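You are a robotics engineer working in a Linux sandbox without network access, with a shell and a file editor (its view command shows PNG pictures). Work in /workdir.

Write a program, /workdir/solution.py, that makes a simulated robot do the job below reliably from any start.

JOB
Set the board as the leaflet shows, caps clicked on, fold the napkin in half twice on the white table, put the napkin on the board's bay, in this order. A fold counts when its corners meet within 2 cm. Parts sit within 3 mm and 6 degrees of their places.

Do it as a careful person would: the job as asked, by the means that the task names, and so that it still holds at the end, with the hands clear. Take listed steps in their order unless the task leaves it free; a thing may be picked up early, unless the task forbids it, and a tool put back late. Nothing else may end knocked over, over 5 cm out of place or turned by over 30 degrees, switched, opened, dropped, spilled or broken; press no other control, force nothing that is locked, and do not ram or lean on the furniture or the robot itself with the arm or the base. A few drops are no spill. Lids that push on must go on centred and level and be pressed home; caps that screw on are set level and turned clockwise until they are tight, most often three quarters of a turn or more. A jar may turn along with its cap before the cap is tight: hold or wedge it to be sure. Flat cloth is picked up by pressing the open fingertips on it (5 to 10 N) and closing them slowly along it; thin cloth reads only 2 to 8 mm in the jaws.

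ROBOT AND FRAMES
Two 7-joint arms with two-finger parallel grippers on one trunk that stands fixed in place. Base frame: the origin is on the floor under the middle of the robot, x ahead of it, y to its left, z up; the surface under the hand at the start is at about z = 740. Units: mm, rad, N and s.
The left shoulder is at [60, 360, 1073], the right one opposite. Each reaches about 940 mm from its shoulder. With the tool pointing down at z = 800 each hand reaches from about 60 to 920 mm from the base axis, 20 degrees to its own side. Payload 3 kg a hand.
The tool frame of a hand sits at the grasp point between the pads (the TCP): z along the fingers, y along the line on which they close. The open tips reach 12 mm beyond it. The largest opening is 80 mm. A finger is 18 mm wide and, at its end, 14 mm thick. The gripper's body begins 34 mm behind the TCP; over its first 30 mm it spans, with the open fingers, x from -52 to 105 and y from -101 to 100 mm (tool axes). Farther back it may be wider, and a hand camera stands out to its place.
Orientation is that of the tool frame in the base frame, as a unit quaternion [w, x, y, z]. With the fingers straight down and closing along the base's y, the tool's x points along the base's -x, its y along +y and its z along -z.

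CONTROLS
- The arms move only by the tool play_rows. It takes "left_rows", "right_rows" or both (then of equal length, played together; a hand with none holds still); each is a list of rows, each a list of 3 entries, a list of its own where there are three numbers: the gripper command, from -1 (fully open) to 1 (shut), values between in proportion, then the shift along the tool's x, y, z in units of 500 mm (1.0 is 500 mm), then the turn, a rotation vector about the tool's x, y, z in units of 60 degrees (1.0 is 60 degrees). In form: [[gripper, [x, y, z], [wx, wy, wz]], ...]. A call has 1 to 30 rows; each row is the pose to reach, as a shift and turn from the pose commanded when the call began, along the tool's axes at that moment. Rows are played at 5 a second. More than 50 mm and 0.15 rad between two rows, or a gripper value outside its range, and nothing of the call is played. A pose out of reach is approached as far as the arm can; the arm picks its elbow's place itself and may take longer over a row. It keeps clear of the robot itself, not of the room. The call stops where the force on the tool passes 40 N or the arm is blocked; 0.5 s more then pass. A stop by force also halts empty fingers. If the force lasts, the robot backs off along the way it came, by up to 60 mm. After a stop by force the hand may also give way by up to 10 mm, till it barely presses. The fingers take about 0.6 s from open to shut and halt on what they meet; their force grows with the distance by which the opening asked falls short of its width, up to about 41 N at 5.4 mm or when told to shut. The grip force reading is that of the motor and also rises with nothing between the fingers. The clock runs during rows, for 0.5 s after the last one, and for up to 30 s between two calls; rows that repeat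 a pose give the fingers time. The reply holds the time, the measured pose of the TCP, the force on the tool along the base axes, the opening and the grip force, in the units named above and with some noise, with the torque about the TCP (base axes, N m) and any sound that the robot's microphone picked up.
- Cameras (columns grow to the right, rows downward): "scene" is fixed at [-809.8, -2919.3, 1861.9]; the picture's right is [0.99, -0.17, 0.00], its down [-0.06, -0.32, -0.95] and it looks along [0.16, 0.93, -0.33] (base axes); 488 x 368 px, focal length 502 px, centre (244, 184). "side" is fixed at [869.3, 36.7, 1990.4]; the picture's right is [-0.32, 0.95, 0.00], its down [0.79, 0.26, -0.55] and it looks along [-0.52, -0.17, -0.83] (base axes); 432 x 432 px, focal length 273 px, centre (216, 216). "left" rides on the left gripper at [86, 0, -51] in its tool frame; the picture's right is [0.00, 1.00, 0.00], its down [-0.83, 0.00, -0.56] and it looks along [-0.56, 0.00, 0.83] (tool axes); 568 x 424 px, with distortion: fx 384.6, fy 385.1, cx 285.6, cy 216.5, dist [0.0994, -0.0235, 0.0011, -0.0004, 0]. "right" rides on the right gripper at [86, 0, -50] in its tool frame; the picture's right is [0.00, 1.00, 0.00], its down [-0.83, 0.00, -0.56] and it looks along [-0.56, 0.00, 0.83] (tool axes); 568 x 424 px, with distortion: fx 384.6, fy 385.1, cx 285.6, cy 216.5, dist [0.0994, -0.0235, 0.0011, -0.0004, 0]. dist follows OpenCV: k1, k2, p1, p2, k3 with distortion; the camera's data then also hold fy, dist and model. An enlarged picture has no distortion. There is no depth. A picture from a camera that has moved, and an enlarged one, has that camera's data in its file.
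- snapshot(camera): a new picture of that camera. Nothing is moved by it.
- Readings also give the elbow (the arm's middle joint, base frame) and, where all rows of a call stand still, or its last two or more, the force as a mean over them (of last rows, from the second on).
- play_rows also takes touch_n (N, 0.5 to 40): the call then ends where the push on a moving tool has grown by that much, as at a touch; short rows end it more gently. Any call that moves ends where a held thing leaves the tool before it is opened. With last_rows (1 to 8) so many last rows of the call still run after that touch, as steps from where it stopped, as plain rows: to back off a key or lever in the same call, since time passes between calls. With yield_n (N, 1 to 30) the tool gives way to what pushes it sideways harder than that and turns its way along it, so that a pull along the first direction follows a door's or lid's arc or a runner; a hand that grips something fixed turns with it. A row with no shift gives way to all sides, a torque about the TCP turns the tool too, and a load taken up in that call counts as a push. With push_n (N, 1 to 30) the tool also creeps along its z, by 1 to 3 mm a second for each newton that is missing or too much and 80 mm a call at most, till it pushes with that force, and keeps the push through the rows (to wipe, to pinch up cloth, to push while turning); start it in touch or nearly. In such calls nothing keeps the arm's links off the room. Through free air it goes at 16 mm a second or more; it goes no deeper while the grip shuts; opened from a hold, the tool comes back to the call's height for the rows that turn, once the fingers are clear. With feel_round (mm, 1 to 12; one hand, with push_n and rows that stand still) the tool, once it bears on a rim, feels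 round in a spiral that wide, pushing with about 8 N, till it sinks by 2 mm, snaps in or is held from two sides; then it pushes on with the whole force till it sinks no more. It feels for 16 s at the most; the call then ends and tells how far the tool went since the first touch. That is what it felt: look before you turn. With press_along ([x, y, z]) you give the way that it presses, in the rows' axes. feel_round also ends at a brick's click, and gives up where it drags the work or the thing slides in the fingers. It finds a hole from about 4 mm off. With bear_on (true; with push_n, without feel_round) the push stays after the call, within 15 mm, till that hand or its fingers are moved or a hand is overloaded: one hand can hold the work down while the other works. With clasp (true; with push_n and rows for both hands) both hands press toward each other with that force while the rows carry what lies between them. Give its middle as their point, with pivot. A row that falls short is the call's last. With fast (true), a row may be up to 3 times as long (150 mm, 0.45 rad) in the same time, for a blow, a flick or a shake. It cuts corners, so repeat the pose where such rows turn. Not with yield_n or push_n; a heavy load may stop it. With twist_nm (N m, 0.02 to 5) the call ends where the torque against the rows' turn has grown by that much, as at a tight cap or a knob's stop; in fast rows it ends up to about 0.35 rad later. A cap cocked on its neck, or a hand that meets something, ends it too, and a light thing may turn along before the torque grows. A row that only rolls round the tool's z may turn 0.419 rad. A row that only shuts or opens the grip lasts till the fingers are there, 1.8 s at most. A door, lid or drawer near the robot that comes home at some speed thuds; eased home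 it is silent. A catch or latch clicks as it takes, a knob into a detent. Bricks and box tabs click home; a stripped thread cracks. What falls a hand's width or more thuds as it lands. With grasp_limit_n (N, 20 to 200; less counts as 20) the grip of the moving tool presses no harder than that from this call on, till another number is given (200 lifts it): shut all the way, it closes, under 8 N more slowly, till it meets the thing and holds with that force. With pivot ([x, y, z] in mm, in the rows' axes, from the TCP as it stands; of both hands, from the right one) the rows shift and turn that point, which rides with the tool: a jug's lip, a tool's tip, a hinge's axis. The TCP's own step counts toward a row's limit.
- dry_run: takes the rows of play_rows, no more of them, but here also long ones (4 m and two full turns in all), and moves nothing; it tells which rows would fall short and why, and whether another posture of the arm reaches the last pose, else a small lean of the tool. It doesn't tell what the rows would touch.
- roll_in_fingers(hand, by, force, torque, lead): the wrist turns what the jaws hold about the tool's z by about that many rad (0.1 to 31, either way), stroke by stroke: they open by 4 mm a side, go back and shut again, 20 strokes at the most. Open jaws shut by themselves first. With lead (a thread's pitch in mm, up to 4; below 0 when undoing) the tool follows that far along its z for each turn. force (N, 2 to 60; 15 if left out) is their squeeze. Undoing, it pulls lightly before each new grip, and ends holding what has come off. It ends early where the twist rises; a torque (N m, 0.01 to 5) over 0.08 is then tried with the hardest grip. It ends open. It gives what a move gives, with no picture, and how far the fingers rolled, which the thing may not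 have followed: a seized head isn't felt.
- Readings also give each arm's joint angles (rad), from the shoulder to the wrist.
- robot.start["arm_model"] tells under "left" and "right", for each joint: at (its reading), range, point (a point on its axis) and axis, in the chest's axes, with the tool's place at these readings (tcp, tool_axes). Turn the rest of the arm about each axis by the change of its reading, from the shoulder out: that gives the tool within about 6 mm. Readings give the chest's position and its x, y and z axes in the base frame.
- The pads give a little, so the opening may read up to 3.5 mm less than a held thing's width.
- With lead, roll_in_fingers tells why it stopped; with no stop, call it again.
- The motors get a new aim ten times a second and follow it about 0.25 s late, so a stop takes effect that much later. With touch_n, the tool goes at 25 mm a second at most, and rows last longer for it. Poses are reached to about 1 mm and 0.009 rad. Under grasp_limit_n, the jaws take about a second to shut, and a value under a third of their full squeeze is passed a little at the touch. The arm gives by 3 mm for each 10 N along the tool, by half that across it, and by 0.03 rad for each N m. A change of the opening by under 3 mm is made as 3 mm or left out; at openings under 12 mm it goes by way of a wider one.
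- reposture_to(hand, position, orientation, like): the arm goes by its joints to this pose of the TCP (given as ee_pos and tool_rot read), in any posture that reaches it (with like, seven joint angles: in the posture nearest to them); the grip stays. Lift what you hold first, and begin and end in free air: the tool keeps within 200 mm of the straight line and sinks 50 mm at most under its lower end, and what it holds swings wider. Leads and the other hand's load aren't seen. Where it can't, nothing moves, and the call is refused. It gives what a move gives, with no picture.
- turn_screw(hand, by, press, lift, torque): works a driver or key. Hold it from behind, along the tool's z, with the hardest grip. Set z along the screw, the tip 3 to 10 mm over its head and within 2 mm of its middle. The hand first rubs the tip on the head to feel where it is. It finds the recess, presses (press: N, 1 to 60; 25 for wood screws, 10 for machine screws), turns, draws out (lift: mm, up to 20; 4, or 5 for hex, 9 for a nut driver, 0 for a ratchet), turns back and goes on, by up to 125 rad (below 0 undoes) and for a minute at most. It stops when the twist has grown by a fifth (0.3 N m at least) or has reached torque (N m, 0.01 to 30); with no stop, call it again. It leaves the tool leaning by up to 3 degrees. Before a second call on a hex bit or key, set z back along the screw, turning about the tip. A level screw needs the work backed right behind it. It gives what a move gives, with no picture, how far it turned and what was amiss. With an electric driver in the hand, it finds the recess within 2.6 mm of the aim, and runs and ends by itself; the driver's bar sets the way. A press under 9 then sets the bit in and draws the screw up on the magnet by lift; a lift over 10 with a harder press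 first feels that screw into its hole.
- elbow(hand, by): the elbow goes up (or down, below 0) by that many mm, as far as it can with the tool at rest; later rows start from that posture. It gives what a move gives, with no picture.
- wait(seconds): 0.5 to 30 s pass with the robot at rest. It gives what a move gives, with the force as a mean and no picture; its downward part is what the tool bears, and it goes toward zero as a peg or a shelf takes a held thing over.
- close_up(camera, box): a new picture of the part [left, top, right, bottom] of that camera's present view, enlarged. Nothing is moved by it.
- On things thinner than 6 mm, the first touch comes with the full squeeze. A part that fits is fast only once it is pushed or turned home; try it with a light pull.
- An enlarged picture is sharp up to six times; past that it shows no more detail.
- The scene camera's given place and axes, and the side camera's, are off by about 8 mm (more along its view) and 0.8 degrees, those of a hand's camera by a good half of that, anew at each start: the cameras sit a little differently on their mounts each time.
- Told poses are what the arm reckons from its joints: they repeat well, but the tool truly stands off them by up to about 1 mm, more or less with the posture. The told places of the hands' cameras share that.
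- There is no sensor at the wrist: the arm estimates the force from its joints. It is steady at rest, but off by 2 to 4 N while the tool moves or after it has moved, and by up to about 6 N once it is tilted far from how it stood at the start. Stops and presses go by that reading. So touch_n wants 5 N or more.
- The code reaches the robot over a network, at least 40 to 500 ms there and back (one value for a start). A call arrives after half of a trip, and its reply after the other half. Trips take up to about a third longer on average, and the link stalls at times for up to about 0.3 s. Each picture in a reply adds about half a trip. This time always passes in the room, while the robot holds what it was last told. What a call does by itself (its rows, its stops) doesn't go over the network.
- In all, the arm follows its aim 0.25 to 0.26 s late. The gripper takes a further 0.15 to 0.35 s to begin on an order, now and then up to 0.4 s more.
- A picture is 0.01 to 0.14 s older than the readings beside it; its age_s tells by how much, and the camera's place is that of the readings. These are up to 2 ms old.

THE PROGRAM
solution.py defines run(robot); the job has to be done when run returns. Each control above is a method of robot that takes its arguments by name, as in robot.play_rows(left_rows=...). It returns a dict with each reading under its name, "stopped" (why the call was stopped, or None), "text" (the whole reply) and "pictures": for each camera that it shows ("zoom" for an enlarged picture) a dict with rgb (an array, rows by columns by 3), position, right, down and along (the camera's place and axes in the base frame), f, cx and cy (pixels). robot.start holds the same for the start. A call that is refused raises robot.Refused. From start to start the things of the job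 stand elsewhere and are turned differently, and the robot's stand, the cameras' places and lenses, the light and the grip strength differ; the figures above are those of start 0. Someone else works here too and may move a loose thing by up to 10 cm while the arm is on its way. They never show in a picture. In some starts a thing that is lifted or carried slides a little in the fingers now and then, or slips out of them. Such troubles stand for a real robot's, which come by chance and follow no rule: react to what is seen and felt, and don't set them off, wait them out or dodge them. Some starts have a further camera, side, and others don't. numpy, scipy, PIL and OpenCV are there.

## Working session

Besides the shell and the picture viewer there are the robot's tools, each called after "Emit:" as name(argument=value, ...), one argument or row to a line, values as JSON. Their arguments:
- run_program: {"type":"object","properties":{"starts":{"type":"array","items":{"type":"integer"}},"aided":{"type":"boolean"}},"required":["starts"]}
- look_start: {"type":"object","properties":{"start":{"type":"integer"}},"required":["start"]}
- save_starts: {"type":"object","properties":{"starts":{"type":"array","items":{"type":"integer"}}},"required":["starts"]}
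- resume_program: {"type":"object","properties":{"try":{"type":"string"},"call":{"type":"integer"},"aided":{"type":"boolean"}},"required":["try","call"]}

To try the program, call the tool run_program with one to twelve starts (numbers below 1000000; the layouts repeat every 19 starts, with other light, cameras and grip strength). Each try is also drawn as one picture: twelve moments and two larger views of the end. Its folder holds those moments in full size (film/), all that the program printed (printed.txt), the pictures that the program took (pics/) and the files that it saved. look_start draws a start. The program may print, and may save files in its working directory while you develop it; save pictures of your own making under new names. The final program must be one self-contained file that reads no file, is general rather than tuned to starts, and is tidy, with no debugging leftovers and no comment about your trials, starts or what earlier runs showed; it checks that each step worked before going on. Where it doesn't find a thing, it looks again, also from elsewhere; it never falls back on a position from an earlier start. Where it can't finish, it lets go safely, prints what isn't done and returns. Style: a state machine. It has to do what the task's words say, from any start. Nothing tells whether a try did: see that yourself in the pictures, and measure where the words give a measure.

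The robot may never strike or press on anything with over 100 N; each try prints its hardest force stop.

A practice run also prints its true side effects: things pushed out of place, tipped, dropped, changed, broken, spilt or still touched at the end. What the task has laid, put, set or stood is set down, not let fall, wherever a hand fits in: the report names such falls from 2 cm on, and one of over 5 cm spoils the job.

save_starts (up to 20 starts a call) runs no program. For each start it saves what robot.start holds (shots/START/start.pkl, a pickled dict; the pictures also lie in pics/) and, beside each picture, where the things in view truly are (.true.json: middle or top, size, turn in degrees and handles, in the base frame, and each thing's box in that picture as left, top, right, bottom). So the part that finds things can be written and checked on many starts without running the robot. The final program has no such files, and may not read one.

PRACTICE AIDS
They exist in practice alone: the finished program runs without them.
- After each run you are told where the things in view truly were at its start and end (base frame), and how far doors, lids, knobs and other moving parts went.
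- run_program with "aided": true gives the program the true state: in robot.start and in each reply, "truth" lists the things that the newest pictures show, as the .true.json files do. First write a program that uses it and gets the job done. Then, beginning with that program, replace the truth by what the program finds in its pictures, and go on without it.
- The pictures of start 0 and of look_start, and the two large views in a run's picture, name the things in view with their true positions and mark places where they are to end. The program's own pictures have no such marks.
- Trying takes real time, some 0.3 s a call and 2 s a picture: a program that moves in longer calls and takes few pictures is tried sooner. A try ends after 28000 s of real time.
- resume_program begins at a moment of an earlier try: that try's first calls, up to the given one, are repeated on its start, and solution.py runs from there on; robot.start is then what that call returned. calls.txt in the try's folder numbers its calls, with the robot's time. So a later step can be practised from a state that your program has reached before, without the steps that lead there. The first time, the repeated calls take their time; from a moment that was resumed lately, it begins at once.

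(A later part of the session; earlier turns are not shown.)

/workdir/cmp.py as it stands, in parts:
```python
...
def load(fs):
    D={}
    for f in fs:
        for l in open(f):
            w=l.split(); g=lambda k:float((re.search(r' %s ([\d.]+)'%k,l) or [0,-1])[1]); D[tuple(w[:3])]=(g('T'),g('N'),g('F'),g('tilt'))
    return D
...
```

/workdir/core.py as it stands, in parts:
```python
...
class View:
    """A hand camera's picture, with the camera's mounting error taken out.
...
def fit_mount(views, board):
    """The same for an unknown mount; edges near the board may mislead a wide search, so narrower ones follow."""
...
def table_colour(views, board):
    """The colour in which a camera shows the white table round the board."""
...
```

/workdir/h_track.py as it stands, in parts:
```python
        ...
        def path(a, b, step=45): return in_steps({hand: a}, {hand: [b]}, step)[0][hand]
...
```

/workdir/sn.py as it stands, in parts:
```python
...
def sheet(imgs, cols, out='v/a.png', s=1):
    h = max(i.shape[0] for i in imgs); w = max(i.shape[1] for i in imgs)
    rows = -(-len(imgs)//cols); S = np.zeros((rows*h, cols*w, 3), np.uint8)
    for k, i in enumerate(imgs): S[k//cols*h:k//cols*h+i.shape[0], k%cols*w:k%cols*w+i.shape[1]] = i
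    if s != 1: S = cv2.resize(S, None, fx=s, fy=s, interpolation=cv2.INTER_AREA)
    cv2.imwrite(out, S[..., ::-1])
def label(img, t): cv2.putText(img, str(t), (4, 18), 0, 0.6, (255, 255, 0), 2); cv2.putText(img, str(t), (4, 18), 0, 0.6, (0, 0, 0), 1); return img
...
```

Emit:
run_program(
  starts=[1008,1010,1011,1013,1015,1016,1017,1018,1020,1022,1023,1024],
)

```text
start 1008: the program ran to its end; ended at 652 s after 368 calls; force stops 0; side effects: none; picture: runs/047_start1008/film.png
truly, at the start (base frame, mm): small martini glass middle [709.0, 278.0, 796.0], turned 79.0 degrees; copper cup middle [762.0, 52.0, 761.0], turned 104.0 degrees; olive dish middle [568.0, -259.0, 753.0], turned -177.0 degrees; vermouth atomiser middle [781.0, -255.0, 778.0], turned -109.0 degrees; small carafe middle [774.0, -191.0, 784.0], turned -75.0 degrees; carafe stopper middle [772.0, 239.0, 752.0], turned 61.0 degrees; atomiser cap middle [604.0, 43.0, 753.0], turned -51.0 degrees; napkin middle [528.0, 155.0, 740.0], its own corners [[395.0, 291.0, 741.0], [391.0, 31.0, 742.0], [654.0, 24.0, 741.0], [658.0, 284.0, 741.0]], 100% lying open; white table top [725.0, 460.0, 740.0], turned 90.0 degrees; board's bay top [500.0, -110.0, 753.0], turned -90.0 degrees; small holder middle [710.0, 154.0, 746.0], turned -90.0 degrees; lemon bitters bottle middle [575.0, -445.0, 792.0], turned 12.0 degrees; plum bitters bottle middle [657.0, -445.0, 792.0], turned 12.0 degrees; martini board middle [565.0, -110.0, 751.0], turned -90.0 degrees; orange bitters bottle middle [740.0, -445.0, 792.0], turned 0.0 degrees; green t-shirt middle [554.0, 651.0, 753.0], its own corners (two of the hem, then the upper outer ends) [[749.0, 426.0, 742.0], [749.0, 846.0, 741.0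], [429.0, 905.0, 752.0], [444.0, 418.0, 776.0]], the middle of its top edge [417.0, 661.0, 743.0], 45% lying open
truly, at the end (base frame, mm): small martini glass middle [691.0, -46.0, 809.0], turned 54.0 degrees; copper cup middle [691.0, -172.0, 774.0], turned 91.0 degrees; olive dish middle [631.0, -105.0, 766.0], turned 142.0 degrees; vermouth atomiser middle [623.0, -183.0, 791.0], turned -70.0 degrees; small carafe middle [691.0, -173.0, 801.0], turned -72.0 degrees; atomiser cap middle [624.0, -183.0, 824.0], turned -41.0 degrees; napkin middle [493.0, -113.0, 757.0], its own corners [[474.0, -27.0, 762.0], [477.0, -26.0, 754.0], [476.0, -33.0, 755.0], [485.0, -27.0, 754.0]], 27% lying open; white table top [725.0, 460.0, 740.0], turned 90.0 degrees; board's bay top [500.0, -110.0, 753.0], turned -90.0 degrees; yellow dust cap middle [462.0, -570.0, 757.0], turned 90.0 degrees; purple dust cap middle [462.0, -620.0, 757.0], turned 90.0 degrees; purple dasher middle [514.0, -570.0, 772.0], turned 90.0 degrees; red dust cap middle [462.0, -520.0, 757.0], turned 90.0 degrees; red dasher middle [514.0, -620.0, 772.0], turned 90.0 degrees; green dasher middle [514.0, -520.0, 772.0], turned 90.0 degrees; orange dust cap middle [462.0, -670.0, 757.0], turned 90.0 degrees
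The board is set and the napkin lies in its bay.

start 1010: the program ran to its end; ended at 532 s after 297 calls; force stops 0; side effects: none; picture: runs/047_start1010/film.png
truly, at the start (base frame, mm): small martini glass middle [855.0, 405.0, 796.0], turned -81.0 degrees; copper cup middle [835.0, 103.0, 761.0], turned 161.0 degrees; olive dish middle [632.0, -213.0, 753.0], turned -172.0 degrees; vermouth atomiser middle [541.0, -228.0, 778.0], turned -148.0 degrees; small carafe middle [847.0, -214.0, 784.0], turned 24.0 degrees; carafe stopper middle [716.0, 207.0, 753.0], turned -82.0 degrees; atomiser cap middle [866.0, -131.0, 752.0], turned -118.0 degrees; napkin middle [628.0, 205.0, 740.0], its own corners [[495.0, 341.0, 741.0], [491.0, 81.0, 742.0], [754.0, 74.0, 741.0], [758.0, 334.0, 741.0]], 100% lying open; white table top [825.0, 510.0, 740.0], turned 90.0 degrees; board's bay top [600.0, -60.0, 753.0], turned -90.0 degrees; lemon bitters bottle middle [675.0, -395.0, 792.0], turned 12.0 degrees; orange dasher middle [614.0, -420.0, 772.0], turned 90.0 degrees; blue dust cap middle [562.0, -420.0, 757.0], turned 90.0 degrees; plum bitters bottle middle [757.0, -395.0, 792.0], turned 12.0 degrees; green dasher middle [614.0, -470.0, 772.0], turned 90.0 degrees; martini board middle [665.0, -60.0, 751.0], turned -90.0 degrees
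truly, at the end (base frame, mm): small martini glass middle [791.0, 5.0, 809.0], turned -110.0 degrees; copper cup middle [791.0, -122.0, 774.0], turned 123.0 degrees; olive dish middle [731.0, -55.0, 766.0], turned 152.0 degrees; vermouth atomiser middle [723.0, -134.0, 791.0], turned -116.0 degrees; small carafe middle [790.0, -121.0, 801.0], turned 32.0 degrees; carafe stopper middle [790.0, -121.0, 846.0], turned -107.0 degrees; napkin middle [628.0, 205.0, 740.0], its own corners [[495.0, 341.0, 741.0], [491.0, 81.0, 742.0], [754.0, 74.0, 741.0], [758.0, 334.0, 741.0]], 100% lying open; white table top [825.0, 510.0, 740.0], turned 90.0 degrees; board's bay top [600.0, -60.0, 753.0], turned -90.0 degrees; purple dust cap middle [562.0, -570.0, 757.0], turned 90.0 degrees; orange dust cap middle [562.0, -620.0, 757.0], turned 90.0 degrees; yellow dust cap middle [562.0, -520.0, 757.0], turned 90.0 degrees; red dust cap middle [562.0, -470.0, 757.0], turned 90.0 degrees; red dasher middle [614.0, -570.0, 772.0], turned 90.0 degrees; blue dasher middle [614.0, -620.0, 772.0], turned 90.0 degrees; dasher holder middle [588.0, -545.0, 747.0], turned -90.0 degrees
grasp: the cap is not under the fingers
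fetch: no hand gets at the cap
fetch: no hand gets at the cap
fetch: no hand gets at the cap
fetch: no hand gets at the cap
fetch: no hand gets at the cap
fetch: no hand gets at the cap
Not done: cap, napkin.

start 1011: the program ran to its end; ended at 630 s after 371 calls; force stops 0; side effects: none; picture: runs/047_start1011/film.png
truly, at the start (base frame, mm): small martini glass middle [794.0, 380.0, 796.0], turned -77.0 degrees; copper cup middle [833.0, 134.0, 761.0], turned 65.0 degrees; olive dish middle [677.0, -332.0, 753.0], turned -16.0 degrees; vermouth atomiser middle [440.0, -304.0, 778.0], turned 8.0 degrees; small carafe middle [494.0, -256.0, 784.0], turned 173.0 degrees; carafe stopper middle [669.0, 131.0, 753.0], turned -117.0 degrees; atomiser cap middle [617.0, 114.0, 753.0], turned -172.0 degrees; napkin middle [578.0, 155.0, 740.0], its own corners [[445.0, 291.0, 741.0], [441.0, 31.0, 742.0], [704.0, 24.0, 741.0], [708.0, 284.0, 741.0]], 100% lying open; white table top [775.0, 460.0, 740.0], turned 90.0 degrees; board's bay top [550.0, -110.0, 753.0], turned -90.0 degrees; martini board middle [615.0, -110.0, 751.0], turned -90.0 degrees; lemon bitters bottle middle [625.0, -445.0, 792.0], turned 12.0 degrees; plum bitters bottle middle [707.0, -445.0, 792.0], turned 12.0 degrees; orange bitters bottle middle [790.0, -445.0, 792.0], turned 0.0 degrees; small holder middle [760.0, 154.0, 746.0], turned -90.0 degrees; dasher holder middle [538.0, -595.0, 747.0], turned -90.0 degrees
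truly, at the end (base frame, mm): small martini glass middle [739.0, -45.0, 809.0], turned -108.0 degrees; copper cup middle [741.0, -171.0, 774.0], turned 32.0 degrees; olive dish middle [681.0, -105.0, 766.0], turned 58.0 degrees; vermouth atomiser middle [674.0, -183.0, 791.0], turned 26.0 degrees; small carafe middle [741.0, -171.0, 801.0], turned 177.0 degrees; atomiser cap middle [674.0, -183.0, 823.0], turned 164.0 degrees; napkin middle [568.0, -108.0, 757.0], its own corners [[581.0, -22.0, 759.0], [583.0, -18.0, 754.0], [581.0, -28.0, 755.0], [591.0, -25.0, 754.0]], 27% lying open; white table top [775.0, 460.0, 740.0], turned 90.0 degrees; board's bay top [550.0, -110.0, 753.0], turned -90.0 degrees; yellow dust cap middle [512.0, -570.0, 757.0], turned 90.0 degrees; purple dust cap middle [512.0, -620.0, 757.0], turned 90.0 degrees; red dust cap middle [512.0, -520.0, 757.0], turned 90.0 degrees; orange dust cap middle [512.0, -670.0, 757.0], turned 90.0 degrees; purple dasher middle [564.0, -570.0, 772.0], turned 90.0 degrees; red dasher middle [564.0, -620.0, 772.0], turned 90.0 degrees; green dasher middle [564.0, -520.0, 772.0], turned 90.0 degrees
The board is set and the napkin lies in its bay.

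start 1013: the program ran to its end; ended at 733 s after 400 calls; force stops 0; side effects: none; picture: runs/047_start1013/film.png
truly, at the start (base frame, mm): small martini glass middle [814.0, 234.0, 796.0], turned 113.0 degrees; copper cup middle [731.0, -46.0, 761.0], turned 79.0 degrees; olive dish middle [473.0, -387.0, 753.0], turned 62.0 degrees; vermouth atomiser middle [561.0, -405.0, 778.0], turned 94.0 degrees; small carafe middle [714.0, -374.0, 784.0], turned -126.0 degrees; carafe stopper middle [737.0, 184.0, 752.0], turned 158.0 degrees; atomiser cap middle [798.0, 13.0, 752.0], turned -44.0 degrees; napkin middle [521.0, 96.0, 740.0], its own corners [[396.0, 239.0, 741.0], [377.0, -20.0, 742.0], [639.0, -42.0, 741.0], [658.0, 217.0, 741.0]], 100% lying open; white table top [725.0, 360.0, 740.0], turned 90.0 degrees; board's bay top [500.0, -210.0, 753.0], turned -90.0 degrees; small holder middle [710.0, 54.0, 746.0], turned -90.0 degrees; martini board middle [565.0, -210.0, 751.0], turned -90.0 degrees; lemon bitters bottle middle [575.0, -545.0, 792.0], turned 12.0 degrees; orange dasher middle [514.0, -570.0, 772.0], turned 90.0 degrees; plum bitters bottle middle [657.0, -545.0, 792.0], turned 12.0 degrees
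truly, at the end (base frame, mm): small martini glass middle [691.0, -145.0, 809.0], turned 84.0 degrees; copper cup middle [691.0, -272.0, 774.0], turned 6.0 degrees; olive dish middle [631.0, -205.0, 766.0], turned 71.0 degrees; vermouth atomiser middle [624.0, -284.0, 791.0], turned 67.0 degrees; small carafe middle [691.0, -272.0, 801.0], turned -117.0 degrees; atomiser cap middle [624.0, -284.0, 823.0], turned -64.0 degrees; napkin middle [480.0, -211.0, 757.0], its own corners [[448.0, -129.0, 758.0], [450.0, -130.0, 754.0], [450.0, -136.0, 755.0], [456.0, -127.0, 754.0]], 27% lying open; white table top [725.0, 360.0, 740.0], turned 90.0 degrees; board's bay top [500.0, -210.0, 753.0], turned -90.0 degrees; blue dust cap middle [462.0, -570.0, 757.0], turned 90.0 degrees; red dust cap middle [462.0, -620.0, 757.0], turned 90.0 degrees; orange dasher middle [514.0, -570.0, 772.0], turned 90.0 degrees; green dasher middle [514.0, -620.0, 772.0], turned 90.0 degrees; yellow dust cap middle [462.0, -670.0, 757.0], turned 90.0 degrees; purple dasher middle [514.0, -670.0, 772.0], turned 90.0 degrees; lemon bitters bottle middle [575.0, -545.0, 792.0], turned 12.0 degrees
The board is set and the napkin lies in its bay.

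start 1015: the program ran to its end; ended at 855 s after 442 calls; force stops 0; side effects: none; picture: runs/047_start1015/film.png
truly, at the start (base frame, mm): small martini glass middle [673.0, 282.0, 796.0], turned 179.0 degrees; copper cup middle [767.0, 4.0, 761.0], turned 90.0 degrees; olive dish middle [890.0, -330.0, 753.0], turned -113.0 degrees; vermouth atomiser middle [630.0, -324.0, 778.0], turned 69.0 degrees; small carafe middle [568.0, -312.0, 784.0], turned 20.0 degrees; carafe stopper middle [671.0, 9.0, 753.0], turned -179.0 degrees; atomiser cap middle [844.0, 197.0, 752.0], turned -22.0 degrees; napkin middle [578.0, 105.0, 740.0], its own corners [[445.0, 241.0, 741.0], [441.0, -19.0, 742.0], [704.0, -26.0, 741.0], [708.0, 234.0, 741.0]], 100% lying open; white table top [775.0, 410.0, 740.0], turned 90.0 degrees; board's bay top [550.0, -160.0, 753.0], turned -90.0 degrees; martini board middle [615.0, -160.0, 751.0], turned -90.0 degrees; lemon bitters bottle middle [625.0, -495.0, 792.0], turned 12.0 degrees; blue dust cap middle [512.0, -520.0, 757.0], turned 90.0 degrees; orange dasher middle [564.0, -520.0, 772.0], turned 90.0 degrees; plum bitters bottle middle [707.0, -495.0, 792.0], turned 12.0 degrees; small holder middle [760.0, 104.0, 746.0], turned -90.0 degrees
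truly, at the end (base frame, mm): small martini glass middle [739.0, -95.0, 809.0], turned 142.0 degrees; copper cup middle [740.0, -222.0, 774.0], turned 145.0 degrees; olive dish middle [682.0, -156.0, 766.0], turned -162.0 degrees; vermouth atomiser middle [673.0, -233.0, 791.0], turned 38.0 degrees; small carafe middle [740.0, -221.0, 801.0], turned 26.0 degrees; atomiser cap middle [673.0, -233.0, 823.0], turned -59.0 degrees; napkin middle [560.0, -157.0, 757.0], its own corners [[562.0, -72.0, 761.0], [563.0, -66.0, 754.0], [562.0, -76.0, 755.0], [569.0, -73.0, 755.0]], 28% lying open; white table top [775.0, 410.0, 740.0], turned 90.0 degrees; board's bay top [550.0, -160.0, 753.0], turned -90.0 degrees; red dust cap middle [512.0, -570.0, 757.0], turned 90.0 degrees; yellow dust cap middle [512.0, -620.0, 757.0], turned 90.0 degrees; blue dust cap middle [512.0, -520.0, 757.0], turned 90.0 degrees; purple dust cap middle [512.0, -670.0, 757.0], turned 90.0 degrees; green dasher middle [564.0, -570.0, 772.0], turned 90.0 degrees; purple dasher middle [564.0, -620.0, 772.0], turned 90.0 degrees; orange dasher middle [564.0, -520.0, 772.0], turned 90.0 degrees
set_down: the glass does not go into its place
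The board is set and the napkin lies in its bay.

start 1016: the program ran to its end; ended at 760 s after 417 calls; force stops 0; side effects: none; picture: runs/047_start1016/film.png
truly, at the start (base frame, mm): small martini glass middle [783.0, 268.0, 796.0], turned 31.0 degrees; copper cup middle [823.0, 58.0, 761.0], turned -90.0 degrees; olive dish middle [782.0, -268.0, 753.0], turned -37.0 degrees; vermouth atomiser middle [449.0, -250.0, 778.0], turned 120.0 degrees; small carafe middle [695.0, -263.0, 784.0], turned -151.0 degrees; carafe stopper middle [844.0, 170.0, 752.0], turned -175.0 degrees; atomiser cap middle [661.0, 191.0, 753.0], turned -168.0 degrees; napkin middle [578.0, 155.0, 740.0], its own corners [[445.0, 291.0, 741.0], [441.0, 31.0, 742.0], [704.0, 24.0, 741.0], [708.0, 284.0, 741.0]], 100% lying open; white table top [775.0, 460.0, 740.0], turned 90.0 degrees; board's bay top [550.0, -110.0, 753.0], turned -90.0 degrees; martini board middle [615.0, -110.0, 751.0], turned -90.0 degrees; small holder middle [760.0, 154.0, 746.0], turned -90.0 degrees; lemon bitters bottle middle [625.0, -445.0, 792.0], turned 12.0 degrees; plum bitters bottle middle [707.0, -445.0, 792.0], turned 12.0 degrees; orange bitters bottle middle [790.0, -445.0, 792.0], turned 0.0 degrees
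truly, at the end (base frame, mm): small martini glass middle [740.0, -45.0, 809.0], turned 7.0 degrees; copper cup middle [741.0, -171.0, 774.0], turned -116.0 degrees; olive dish middle [681.0, -105.0, 766.0], turned -7.0 degrees; vermouth atomiser middle [673.0, -184.0, 791.0], turned 150.0 degrees; small carafe middle [742.0, -171.0, 801.0], turned -144.0 degrees; atomiser cap middle [674.0, -184.0, 824.0], turned 161.0 degrees; napkin middle [545.0, -110.0, 757.0], its own corners [[537.0, -24.0, 757.0], [530.0, -22.0, 754.0], [528.0, -33.0, 755.0], [542.0, -23.0, 754.0]], 28% lying open; white table top [775.0, 460.0, 740.0], turned 90.0 degrees; board's bay top [550.0, -110.0, 753.0], turned -90.0 degrees; yellow dust cap middle [512.0, -570.0, 757.0], turned 90.0 degrees; purple dust cap middle [512.0, -620.0, 757.0], turned 90.0 degrees; red dust cap middle [512.0, -520.0, 757.0], turned 90.0 degrees; orange dust cap middle [512.0, -670.0, 757.0], turned 90.0 degrees; purple dasher middle [564.0, -570.0, 772.0], turned 90.0 degrees; red dasher middle [564.0, -620.0, 772.0], turned 90.0 degrees; green dasher middle [564.0, -520.0, 772.0], turned 90.0 degrees
The board is set and the napkin lies in its bay.

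start 1017: the program ran to its end; ended at 669 s after 387 calls; force stops 0; side effects: none; picture: runs/047_start1017/film.png
truly, at the start (base frame, mm): small martini glass middle [777.0, 265.0, 796.0], turned -62.0 degrees; copper cup middle [772.0, -3.0, 761.0], turned 90.0 degrees; olive dish middle [559.0, -376.0, 753.0], turned -140.0 degrees; vermouth atomiser middle [779.0, -314.0, 778.0], turned -68.0 degrees; small carafe middle [703.0, -343.0, 784.0], turned -47.0 degrees; carafe stopper middle [820.0, 55.0, 752.0], turned 27.0 degrees; atomiser cap middle [630.0, -24.0, 752.0], turned 112.0 degrees; napkin middle [581.0, 178.0, 740.0], its own corners [[454.0, 320.0, 741.0], [438.0, 61.0, 742.0], [700.0, 41.0, 741.0], [716.0, 300.0, 741.0]], 100% lying open; white table top [775.0, 410.0, 740.0], turned 90.0 degrees; board's bay top [550.0, -160.0, 753.0], turned -90.0 degrees; martini board middle [615.0, -160.0, 751.0], turned -90.0 degrees; small holder middle [760.0, 104.0, 746.0], turned -90.0 degrees; lemon bitters bottle middle [625.0, -495.0, 792.0], turned 12.0 degrees; orange dasher middle [564.0, -520.0, 772.0], turned 90.0 degrees
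truly, at the end (base frame, mm): small martini glass middle [739.0, -95.0, 809.0], turned -88.0 degrees; copper cup middle [740.0, -221.0, 774.0], turned 50.0 degrees; olive dish middle [680.0, -155.0, 766.0], turned -69.0 degrees; vermouth atomiser middle [673.0, -233.0, 791.0], turned -35.0 degrees; small carafe middle [739.0, -222.0, 801.0], turned -37.0 degrees; atomiser cap middle [673.0, -233.0, 823.0], turned 28.0 degrees; napkin middle [544.0, -163.0, 757.0], its own corners [[525.0, -75.0, 757.0], [532.0, -80.0, 754.0], [527.0, -85.0, 755.0], [534.0, -76.0, 755.0]], 27% lying open; white table top [775.0, 410.0, 740.0], turned 90.0 degrees; board's bay top [550.0, -160.0, 753.0], turned -90.0 degrees; red dust cap middle [512.0, -570.0, 757.0], turned 90.0 degrees; yellow dust cap middle [512.0, -620.0, 757.0], turned 90.0 degrees; blue dust cap middle [512.0, -520.0, 757.0], turned 90.0 degrees; purple dust cap middle [512.0, -670.0, 757.0], turned 90.0 degrees; green dasher middle [564.0, -570.0, 772.0], turned 90.0 degrees; purple dasher middle [564.0, -620.0, 772.0], turned 90.0 degrees; orange dasher middle [564.0, -520.0, 772.0], turned 90.0 degrees
The board is set and the napkin lies in its bay.

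start 1018: the program ran to its end; ended at 741 s after 378 calls; force stops 0; side effects: none; picture: runs/047_start1018/film.png
truly, at the start (base frame, mm): small martini glass middle [633.0, 299.0, 796.0], turned -55.0 degrees; copper cup middle [674.0, -1.0, 761.0], turned 172.0 degrees; olive dish middle [507.0, -335.0, 753.0], turned 180.0 degrees; vermouth atomiser middle [647.0, -304.0, 778.0], turned 41.0 degrees; small carafe middle [742.0, -359.0, 784.0], turned -57.0 degrees; atomiser cap middle [726.0, -186.0, 752.0], turned -120.0 degrees; napkin middle [478.0, 105.0, 740.0], its own corners [[345.0, 241.0, 741.0], [341.0, -19.0, 742.0], [604.0, -26.0, 741.0], [608.0, 234.0, 741.0]], 100% lying open; white table top [675.0, 410.0, 740.0], turned 90.0 degrees; board's bay top [450.0, -160.0, 753.0], turned -90.0 degrees; plum bitters bottle middle [607.0, -495.0, 792.0], turned 12.0 degrees; lemon bitters bottle middle [525.0, -495.0, 792.0], turned 12.0 degrees; orange bitters bottle middle [690.0, -495.0, 792.0], turned 0.0 degrees; small holder middle [660.0, 104.0, 746.0], turned -90.0 degrees; martini board middle [515.0, -160.0, 751.0], turned -90.0 degrees; bitters caddy middle [615.0, -680.0, 764.0], turned -90.0 degrees; dasher holder middle [438.0, -645.0, 747.0], turned -90.0 degrees
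truly, at the end (base frame, mm): small martini glass middle [640.0, -95.0, 809.0], turned -86.0 degrees; copper cup middle [641.0, -222.0, 774.0], turned 161.0 degrees; olive dish middle [582.0, -155.0, 766.0], turned 141.0 degrees; vermouth atomiser middle [573.0, -234.0, 791.0], turned 44.0 degrees; small carafe middle [643.0, -222.0, 801.0], turned -79.0 degrees; atomiser cap middle [573.0, -234.0, 823.0], turned -90.0 degrees; napkin middle [429.0, -163.0, 757.0], its own corners [[392.0, -83.0, 762.0], [392.0, -86.0, 754.0], [392.0, -91.0, 755.0], [400.0, -81.0, 754.0]], 27% lying open; white table top [675.0, 410.0, 740.0], turned 90.0 degrees; board's bay top [450.0, -160.0, 753.0], turned -90.0 degrees; green dasher middle [464.0, -570.0, 772.0], turned 90.0 degrees; purple dasher middle [464.0, -620.0, 772.0], turned 90.0 degrees; red dust cap middle [412.0, -570.0, 757.0], turned 90.0 degrees; yellow dust cap middle [412.0, -620.0, 757.0], turned 90.0 degrees; orange dasher middle [464.0, -520.0, 772.0], turned 90.0 degrees; blue dust cap middle [412.0, -520.0, 757.0], turned 90.0 degrees; red dasher middle [464.0, -670.0, 772.0], turned 90.0 degrees
grasp: the dish is not under the fingers
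The board is set and the napkin lies in its bay.

start 1020: the program ran to its end; ended at 612 s after 346 calls; force stops 0; side effects: none; picture: runs/047_start1020/film.png
truly, at the start (base frame, mm): small martini glass middle [751.0, 230.0, 796.0], turned 16.0 degrees; copper cup middle [781.0, -97.0, 761.0], turned -85.0 degrees; olive dish middle [721.0, -369.0, 753.0], turned -98.0 degrees; vermouth atomiser middle [473.0, -394.0, 778.0], turned 84.0 degrees; small carafe middle [647.0, -380.0, 784.0], turned 137.0 degrees; carafe stopper middle [798.0, 10.0, 752.0], turned -53.0 degrees; atomiser cap middle [597.0, 19.0, 753.0], turned 128.0 degrees; napkin middle [528.0, 55.0, 740.0], its own corners [[395.0, 191.0, 741.0], [391.0, -69.0, 742.0], [654.0, -76.0, 741.0], [658.0, 184.0, 741.0]], 100% lying open; white table top [725.0, 360.0, 740.0], turned 90.0 degrees; board's bay top [500.0, -210.0, 753.0], turned -90.0 degrees; martini board middle [565.0, -210.0, 751.0], turned -90.0 degrees; small holder middle [710.0, 54.0, 746.0], turned -90.0 degrees; lemon bitters bottle middle [575.0, -545.0, 792.0], turned 12.0 degrees; plum bitters bottle middle [657.0, -545.0, 792.0], turned 12.0 degrees; orange bitters bottle middle [740.0, -545.0, 792.0], turned 0.0 degrees
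truly, at the end (base frame, mm): small martini glass middle [690.0, -145.0, 809.0], turned -11.0 degrees; copper cup middle [691.0, -272.0, 774.0], turned -97.0 degrees; olive dish middle [631.0, -204.0, 766.0], turned -72.0 degrees; vermouth atomiser middle [623.0, -283.0, 791.0], turned 62.0 degrees; small carafe middle [691.0, -270.0, 801.0], turned 147.0 degrees; atomiser cap middle [623.0, -283.0, 823.0], turned 101.0 degrees; napkin middle [516.0, -208.0, 757.0], its own corners [[519.0, -125.0, 757.0], [526.0, -119.0, 754.0], [529.0, -126.0, 755.0], [534.0, -125.0, 755.0]], 28% lying open; white table top [725.0, 360.0, 740.0], turned 90.0 degrees; board's bay top [500.0, -210.0, 753.0], turned -90.0 degrees; blue dust cap middle [462.0, -570.0, 757.0], turned 90.0 degrees; red dust cap middle [462.0, -620.0, 757.0], turned 90.0 degrees; orange dasher middle [514.0, -570.0, 772.0], turned 90.0 degrees; green dasher middle [514.0, -620.0, 772.0], turned 90.0 degrees; yellow dust cap middle [462.0, -670.0, 757.0], turned 90.0 degrees; purple dasher middle [514.0, -670.0, 772.0], turned 90.0 degrees; lemon bitters bottle middle [575.0, -545.0, 792.0], turned 12.0 degrees
The board is set and the napkin lies in its bay.

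start 1022: the program ran to its end; ended at 785 s after 415 calls; force stops 0; side effects: none; picture: runs/047_start1022/film.png
truly, at the start (base frame, mm): small martini glass middle [805.0, 214.0, 796.0], turned -99.0 degrees; copper cup middle [682.0, 279.0, 761.0], turned -130.0 degrees; olive dish middle [631.0, -314.0, 753.0], turned 82.0 degrees; vermouth atomiser middle [446.0, -314.0, 778.0], turned -17.0 degrees; small carafe middle [789.0, -329.0, 784.0], turned 131.0 degrees; carafe stopper middle [757.0, 6.0, 752.0], turned -134.0 degrees; atomiser cap middle [707.0, 86.0, 753.0], turned 8.0 degrees; napkin middle [578.0, 105.0, 740.0], its own corners [[445.0, 241.0, 741.0], [441.0, -19.0, 742.0], [704.0, -26.0, 741.0], [708.0, 234.0, 741.0]], 100% lying open; white table top [775.0, 410.0, 740.0], turned 90.0 degrees; board's bay top [550.0, -160.0, 753.0], turned -90.0 degrees; small holder middle [760.0, 104.0, 746.0], turned -90.0 degrees; martini board middle [615.0, -160.0, 751.0], turned -90.0 degrees; lemon bitters bottle middle [625.0, -495.0, 792.0], turned 12.0 degrees; orange dasher middle [564.0, -520.0, 772.0], turned 90.0 degrees; plum bitters bottle middle [707.0, -495.0, 792.0], turned 12.0 degrees; green t-shirt middle [604.0, 601.0, 753.0], its own corners (two of the hem, then the upper outer ends) [[798.0, 376.0, 742.0], [799.0, 797.0, 741.0], [479.0, 855.0, 752.0], [494.0, 368.0, 776.0]], the middle of its top edge [467.0, 612.0, 743.0], 45% lying open
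truly, at the end (base frame, mm): small martini glass middle [741.0, -96.0, 809.0], turned -121.0 degrees; copper cup middle [740.0, -222.0, 774.0], turned 171.0 degrees; olive dish middle [681.0, -154.0, 766.0], turned 52.0 degrees; vermouth atomiser middle [674.0, -233.0, 791.0], turned -12.0 degrees; small carafe middle [740.0, -222.0, 801.0], turned 137.0 degrees; atomiser cap middle [674.0, -233.0, 823.0], turned -1.0 degrees; napkin middle [538.0, -160.0, 757.0], its own corners [[511.0, -73.0, 758.0], [510.0, -82.0, 754.0], [508.0, -84.0, 755.0], [523.0, -73.0, 754.0]], 26% lying open; white table top [775.0, 410.0, 740.0], turned 90.0 degrees; board's bay top [550.0, -160.0, 753.0], turned -90.0 degrees; red dust cap middle [512.0, -570.0, 757.0], turned 90.0 degrees; yellow dust cap middle [512.0, -620.0, 757.0], turned 90.0 degrees; blue dust cap middle [512.0, -520.0, 757.0], turned 90.0 degrees; purple dust cap middle [512.0, -670.0, 757.0], turned 90.0 degrees; green dasher middle [564.0, -570.0, 772.0], turned 90.0 degrees; purple dasher middle [564.0, -620.0, 772.0], turned 90.0 degrees; orange dasher middle [564.0, -520.0, 772.0], turned 90.0 degrees
The board is set and the napkin lies in its bay.

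start 1023: the program ran to its end; ended at 649 s after 377 calls; force stops 1, the hardest at 40 N; side effects: none; picture: runs/047_start1023/film.png
truly, at the start (base frame, mm): small martini glass middle [696.0, 199.0, 796.0], turned 175.0 degrees; copper cup middle [587.0, -7.0, 761.0], turned 92.0 degrees; olive dish middle [484.0, -321.0, 753.0], turned -49.0 degrees; vermouth atomiser middle [308.0, -356.0, 778.0], turned -62.0 degrees; small carafe middle [618.0, -333.0, 784.0], turned -51.0 degrees; napkin middle [428.0, 105.0, 740.0], its own corners [[295.0, 241.0, 741.0], [291.0, -19.0, 742.0], [554.0, -26.0, 741.0], [558.0, 234.0, 741.0]], 100% lying open; white table top [625.0, 410.0, 740.0], turned 90.0 degrees; board's bay top [400.0, -160.0, 753.0], turned -90.0 degrees; leaflet middle [768.0, -132.0, 873.0], turned -92.0 degrees; small holder middle [610.0, 104.0, 746.0], turned -90.0 degrees; martini board middle [465.0, -160.0, 751.0], turned -90.0 degrees; orange bitters bottle middle [640.0, -495.0, 792.0], turned 0.0 degrees; plum bitters bottle middle [557.0, -495.0, 792.0], turned 12.0 degrees; lemon bitters bottle middle [475.0, -495.0, 792.0], turned 12.0 degrees
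truly, at the end (base frame, mm): small martini glass middle [591.0, -95.0, 809.0], turned 148.0 degrees; copper cup middle [590.0, -221.0, 774.0], turned -27.0 degrees; olive dish middle [531.0, -155.0, 766.0], turned -46.0 degrees; vermouth atomiser middle [523.0, -233.0, 791.0], turned -17.0 degrees; small carafe middle [590.0, -221.0, 801.0], turned -40.0 degrees; atomiser cap middle [523.0, -233.0, 823.0], turned -157.0 degrees; napkin middle [392.0, -158.0, 757.0], its own corners [[376.0, -72.0, 762.0], [378.0, -70.0, 754.0], [376.0, -80.0, 755.0], [385.0, -73.0, 754.0]], 27% lying open; white table top [625.0, 410.0, 740.0], turned 90.0 degrees; board's bay top [400.0, -160.0, 753.0], turned -90.0 degrees; green dasher middle [414.0, -570.0, 772.0], turned 90.0 degrees; purple dasher middle [414.0, -620.0, 772.0], turned 90.0 degrees; lemon bitters bottle middle [475.0, -495.0, 792.0], turned 12.0 degrees; orange dasher middle [414.0, -520.0, 772.0], turned 90.0 degrees; green t-shirt middle [454.0, 601.0, 753.0], its own corners (two of the hem, then the upper outer ends) [[648.0, 376.0, 742.0], [649.0, 796.0, 741.0], [329.0, 855.0, 752.0], [344.0, 368.0, 776.0]], the middle of its top edge [317.0, 612.0, 743.0], 45% lying open; red dust cap middle [362.0, -570.0, 757.0], turned 90.0 degrees; red dasher middle [414.0, -670.0, 772.0], turned 90.0 degrees
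The board is set and the napkin lies in its bay.

start 1024: the program ran to its end; ended at 1083 s after 537 calls; force stops 0; side effects: none; picture: runs/047_start1024/film.png
truly, at the start (base frame, mm): small martini glass middle [758.0, 89.0, 796.0], turned 47.0 degrees; copper cup middle [646.0, 294.0, 761.0], turned 114.0 degrees; olive dish middle [359.0, -368.0, 753.0], turned 112.0 degrees; vermouth atomiser middle [708.0, -419.0, 778.0], turned 26.0 degrees; small carafe middle [433.0, -362.0, 784.0], turned 0.0 degrees; carafe stopper middle [641.0, 171.0, 752.0], turned 93.0 degrees; atomiser cap middle [642.0, 218.0, 752.0], turned 118.0 degrees; napkin middle [462.0, 66.0, 740.0], its own corners [[313.0, 185.0, 741.0], [340.0, -73.0, 742.0], [601.0, -50.0, 741.0], [575.0, 209.0, 741.0]], 100% lying open; white table top [675.0, 360.0, 740.0], turned 90.0 degrees; board's bay top [450.0, -210.0, 753.0], turned -90.0 degrees; small holder middle [660.0, 54.0, 746.0], turned -90.0 degrees; martini board middle [515.0, -210.0, 751.0], turned -90.0 degrees; lemon bitters bottle middle [525.0, -545.0, 792.0], turned 12.0 degrees; plum bitters bottle middle [607.0, -545.0, 792.0], turned 12.0 degrees; orange bitters bottle middle [690.0, -545.0, 792.0], turned 0.0 degrees
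truly, at the end (base frame, mm): small martini glass middle [640.0, -144.0, 809.0], turned 28.0 degrees; copper cup middle [641.0, -271.0, 774.0], turned 143.0 degrees; olive dish middle [581.0, -204.0, 766.0], turned 120.0 degrees; vermouth atomiser middle [573.0, -283.0, 791.0], turned 51.0 degrees; small carafe middle [640.0, -271.0, 801.0], turned 9.0 degrees; atomiser cap middle [573.0, -283.0, 824.0], turned 56.0 degrees; napkin middle [470.0, -212.0, 757.0], its own corners [[478.0, -127.0, 758.0], [481.0, -121.0, 754.0], [481.0, -130.0, 755.0], [488.0, -129.0, 755.0]], 28% lying open; white table top [675.0, 360.0, 740.0], turned 90.0 degrees; board's bay top [450.0, -210.0, 753.0], turned -90.0 degrees; orange dasher middle [464.0, -570.0, 772.0], turned 90.0 degrees; green dasher middle [464.0, -620.0, 772.0], turned 90.0 degrees; blue dust cap middle [412.0, -570.0, 757.0], turned 90.0 degrees; lemon bitters bottle middle [525.0, -545.0, 792.0], turned 12.0 degrees; red dust cap middle [412.0, -620.0, 757.0], turned 90.0 degrees; purple dasher middle [464.0, -670.0, 772.0], turned 90.0 degrees; yellow dust cap middle [412.0, -670.0, 757.0], turned 90.0 degrees
align: the cup has turned in the fingers
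align: the cup has turned in the fingers
carry: it slipped out of the fingers
align: the cup has turned in the fingers
carry: it slipped out of the fingers
The board is set and the napkin lies in its bay.
```

View /workdir/runs/047_start1010/film.png

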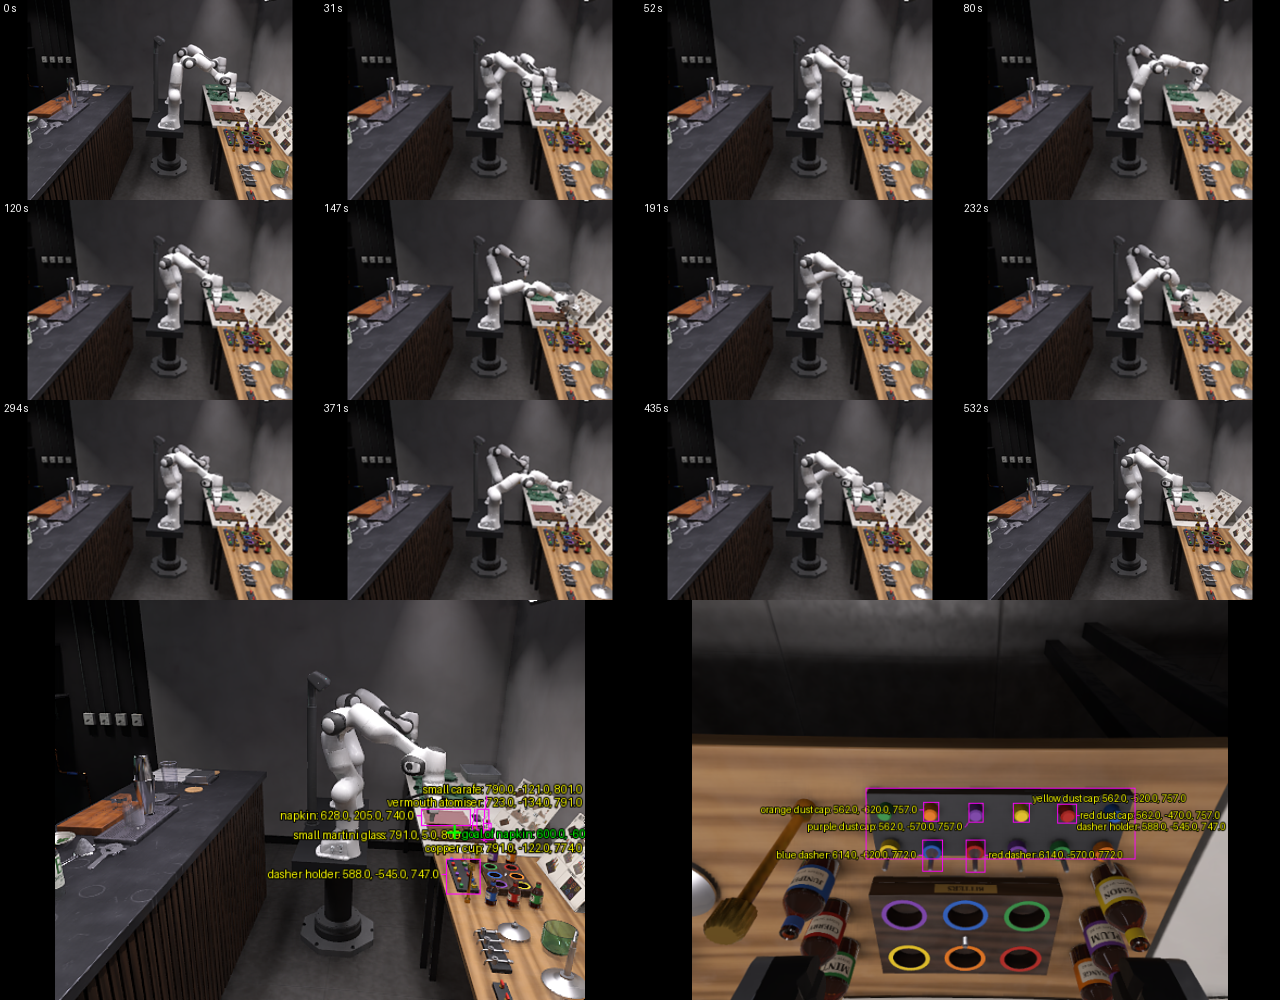

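```bash
cd /workdir; ls runs/047_start1010/pics | tail -12; ls runs/047_start1010/pics | wc -l; cat runs/047_start1010/pics/$(ls runs/047_start1010/pics | grep json | tail -1); tail -22 runs/047_start1010/calls.txt; ls runs/047_start1010 runs/047_start1010/film
```

```text
299_right.json
299_right.png
309_right.json
309_right.png
314_right.json
314_right.png
317_right.json
317_right.png
323_right.json
323_right.png
333_right.json
333_right.png
128
{"position": [667.2, -198.3, 929.4], "right": [-0.7516, 0.6597, 0.0017], "down": [0.5439, 0.6182, 0.5676], "along": [0.3734, 0.4275, -0.8233], "f": 384.6, "cx": 285.6, "cy": 216.5, "fy": 385.1, "dist": [0.0994, -0.0235, 0.0011, -0.0004, 0], "model": "radial", "age_s": 0.109}276 487.6 s snapshot
277 489.2 s play_rows
278 490.6 s play_rows
279 490.7 s snapshot
280 493.2 s play_rows
281 494.6 s play_rows
282 496.1 s play_rows
283 499.7 s play_rows
284 500.7 s play_rows
285 500.8 s snapshot
286 502.9 s play_rows
287 504.0 s play_rows
288 505.1 s play_rows
289 507.6 s play_rows
290 509.0 s play_rows
291 510.6 s play_rows
292 512.0 s play_rows
293 513.0 s play_rows
294 513.1 s snapshot
295 516.1 s play_rows
296 517.7 s play_rows
297 531.5 s play_rows
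runs/047_start1010:
calls.txt
film
film.png
pics
printed.txt
solution.py

runs/047_start1010/film:
00_0s.png
01_31s.png
02_52s.png
03_80s.png
04_120s.png
05_147s.png
06_191s.png
07_232s.png
08_294s.png
09_371s.png
10_435s.png
11_532s.png
```

```bash
cd /workdir; cat > pz.py <<'E'
# pictures of a final run: python pz.py RUN cols scale i0 i1 (indices into the hand pictures)
from sn import *
import json, os
def pics(run):
    out=[]
    for f in sorted(glob.glob(f'runs/{run}/pics/*.json')):
        b=os.path.basename(f)[:-5]
        if b.startswith('000') or 'true' in b: continue
        p={k:(np.array(v) if isinstance(v,list) and k!='dist' else v) for k,v in json.load(open(f)).items()}
        p['rgb']=cv2.imread(f[:-5]+'.png')[...,::-1].copy(); p['cam']=b[4:]; p['n']=b[:3]; out.append(p)
    return out
def calib(P,B):
    M={};W={}
    for hand,sl in (('left',slice(2,7)),('right',slice(7,12))):
        V=[View(p,np.zeros(7)) for p in P[sl]]; B,M[hand],sh=fit_mount(V,B); W[hand]=table_colour(V,B)
    return B,M,W
if __name__=='__main__':
    P=pics(sys.argv[1]); idx=list(range(len(P)))[int(sys.argv[4]):int(sys.argv[5]) or None]
    sheet([label(P[i]['rgb'].copy(),'%d %s'%(i,P[i]['cam'])) for i in idx],int(sys.argv[2]),s=float(sys.argv[3]))
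E
python pz.py 047_start1010 4 0.62 -12 0
```

```text
(no output)
```

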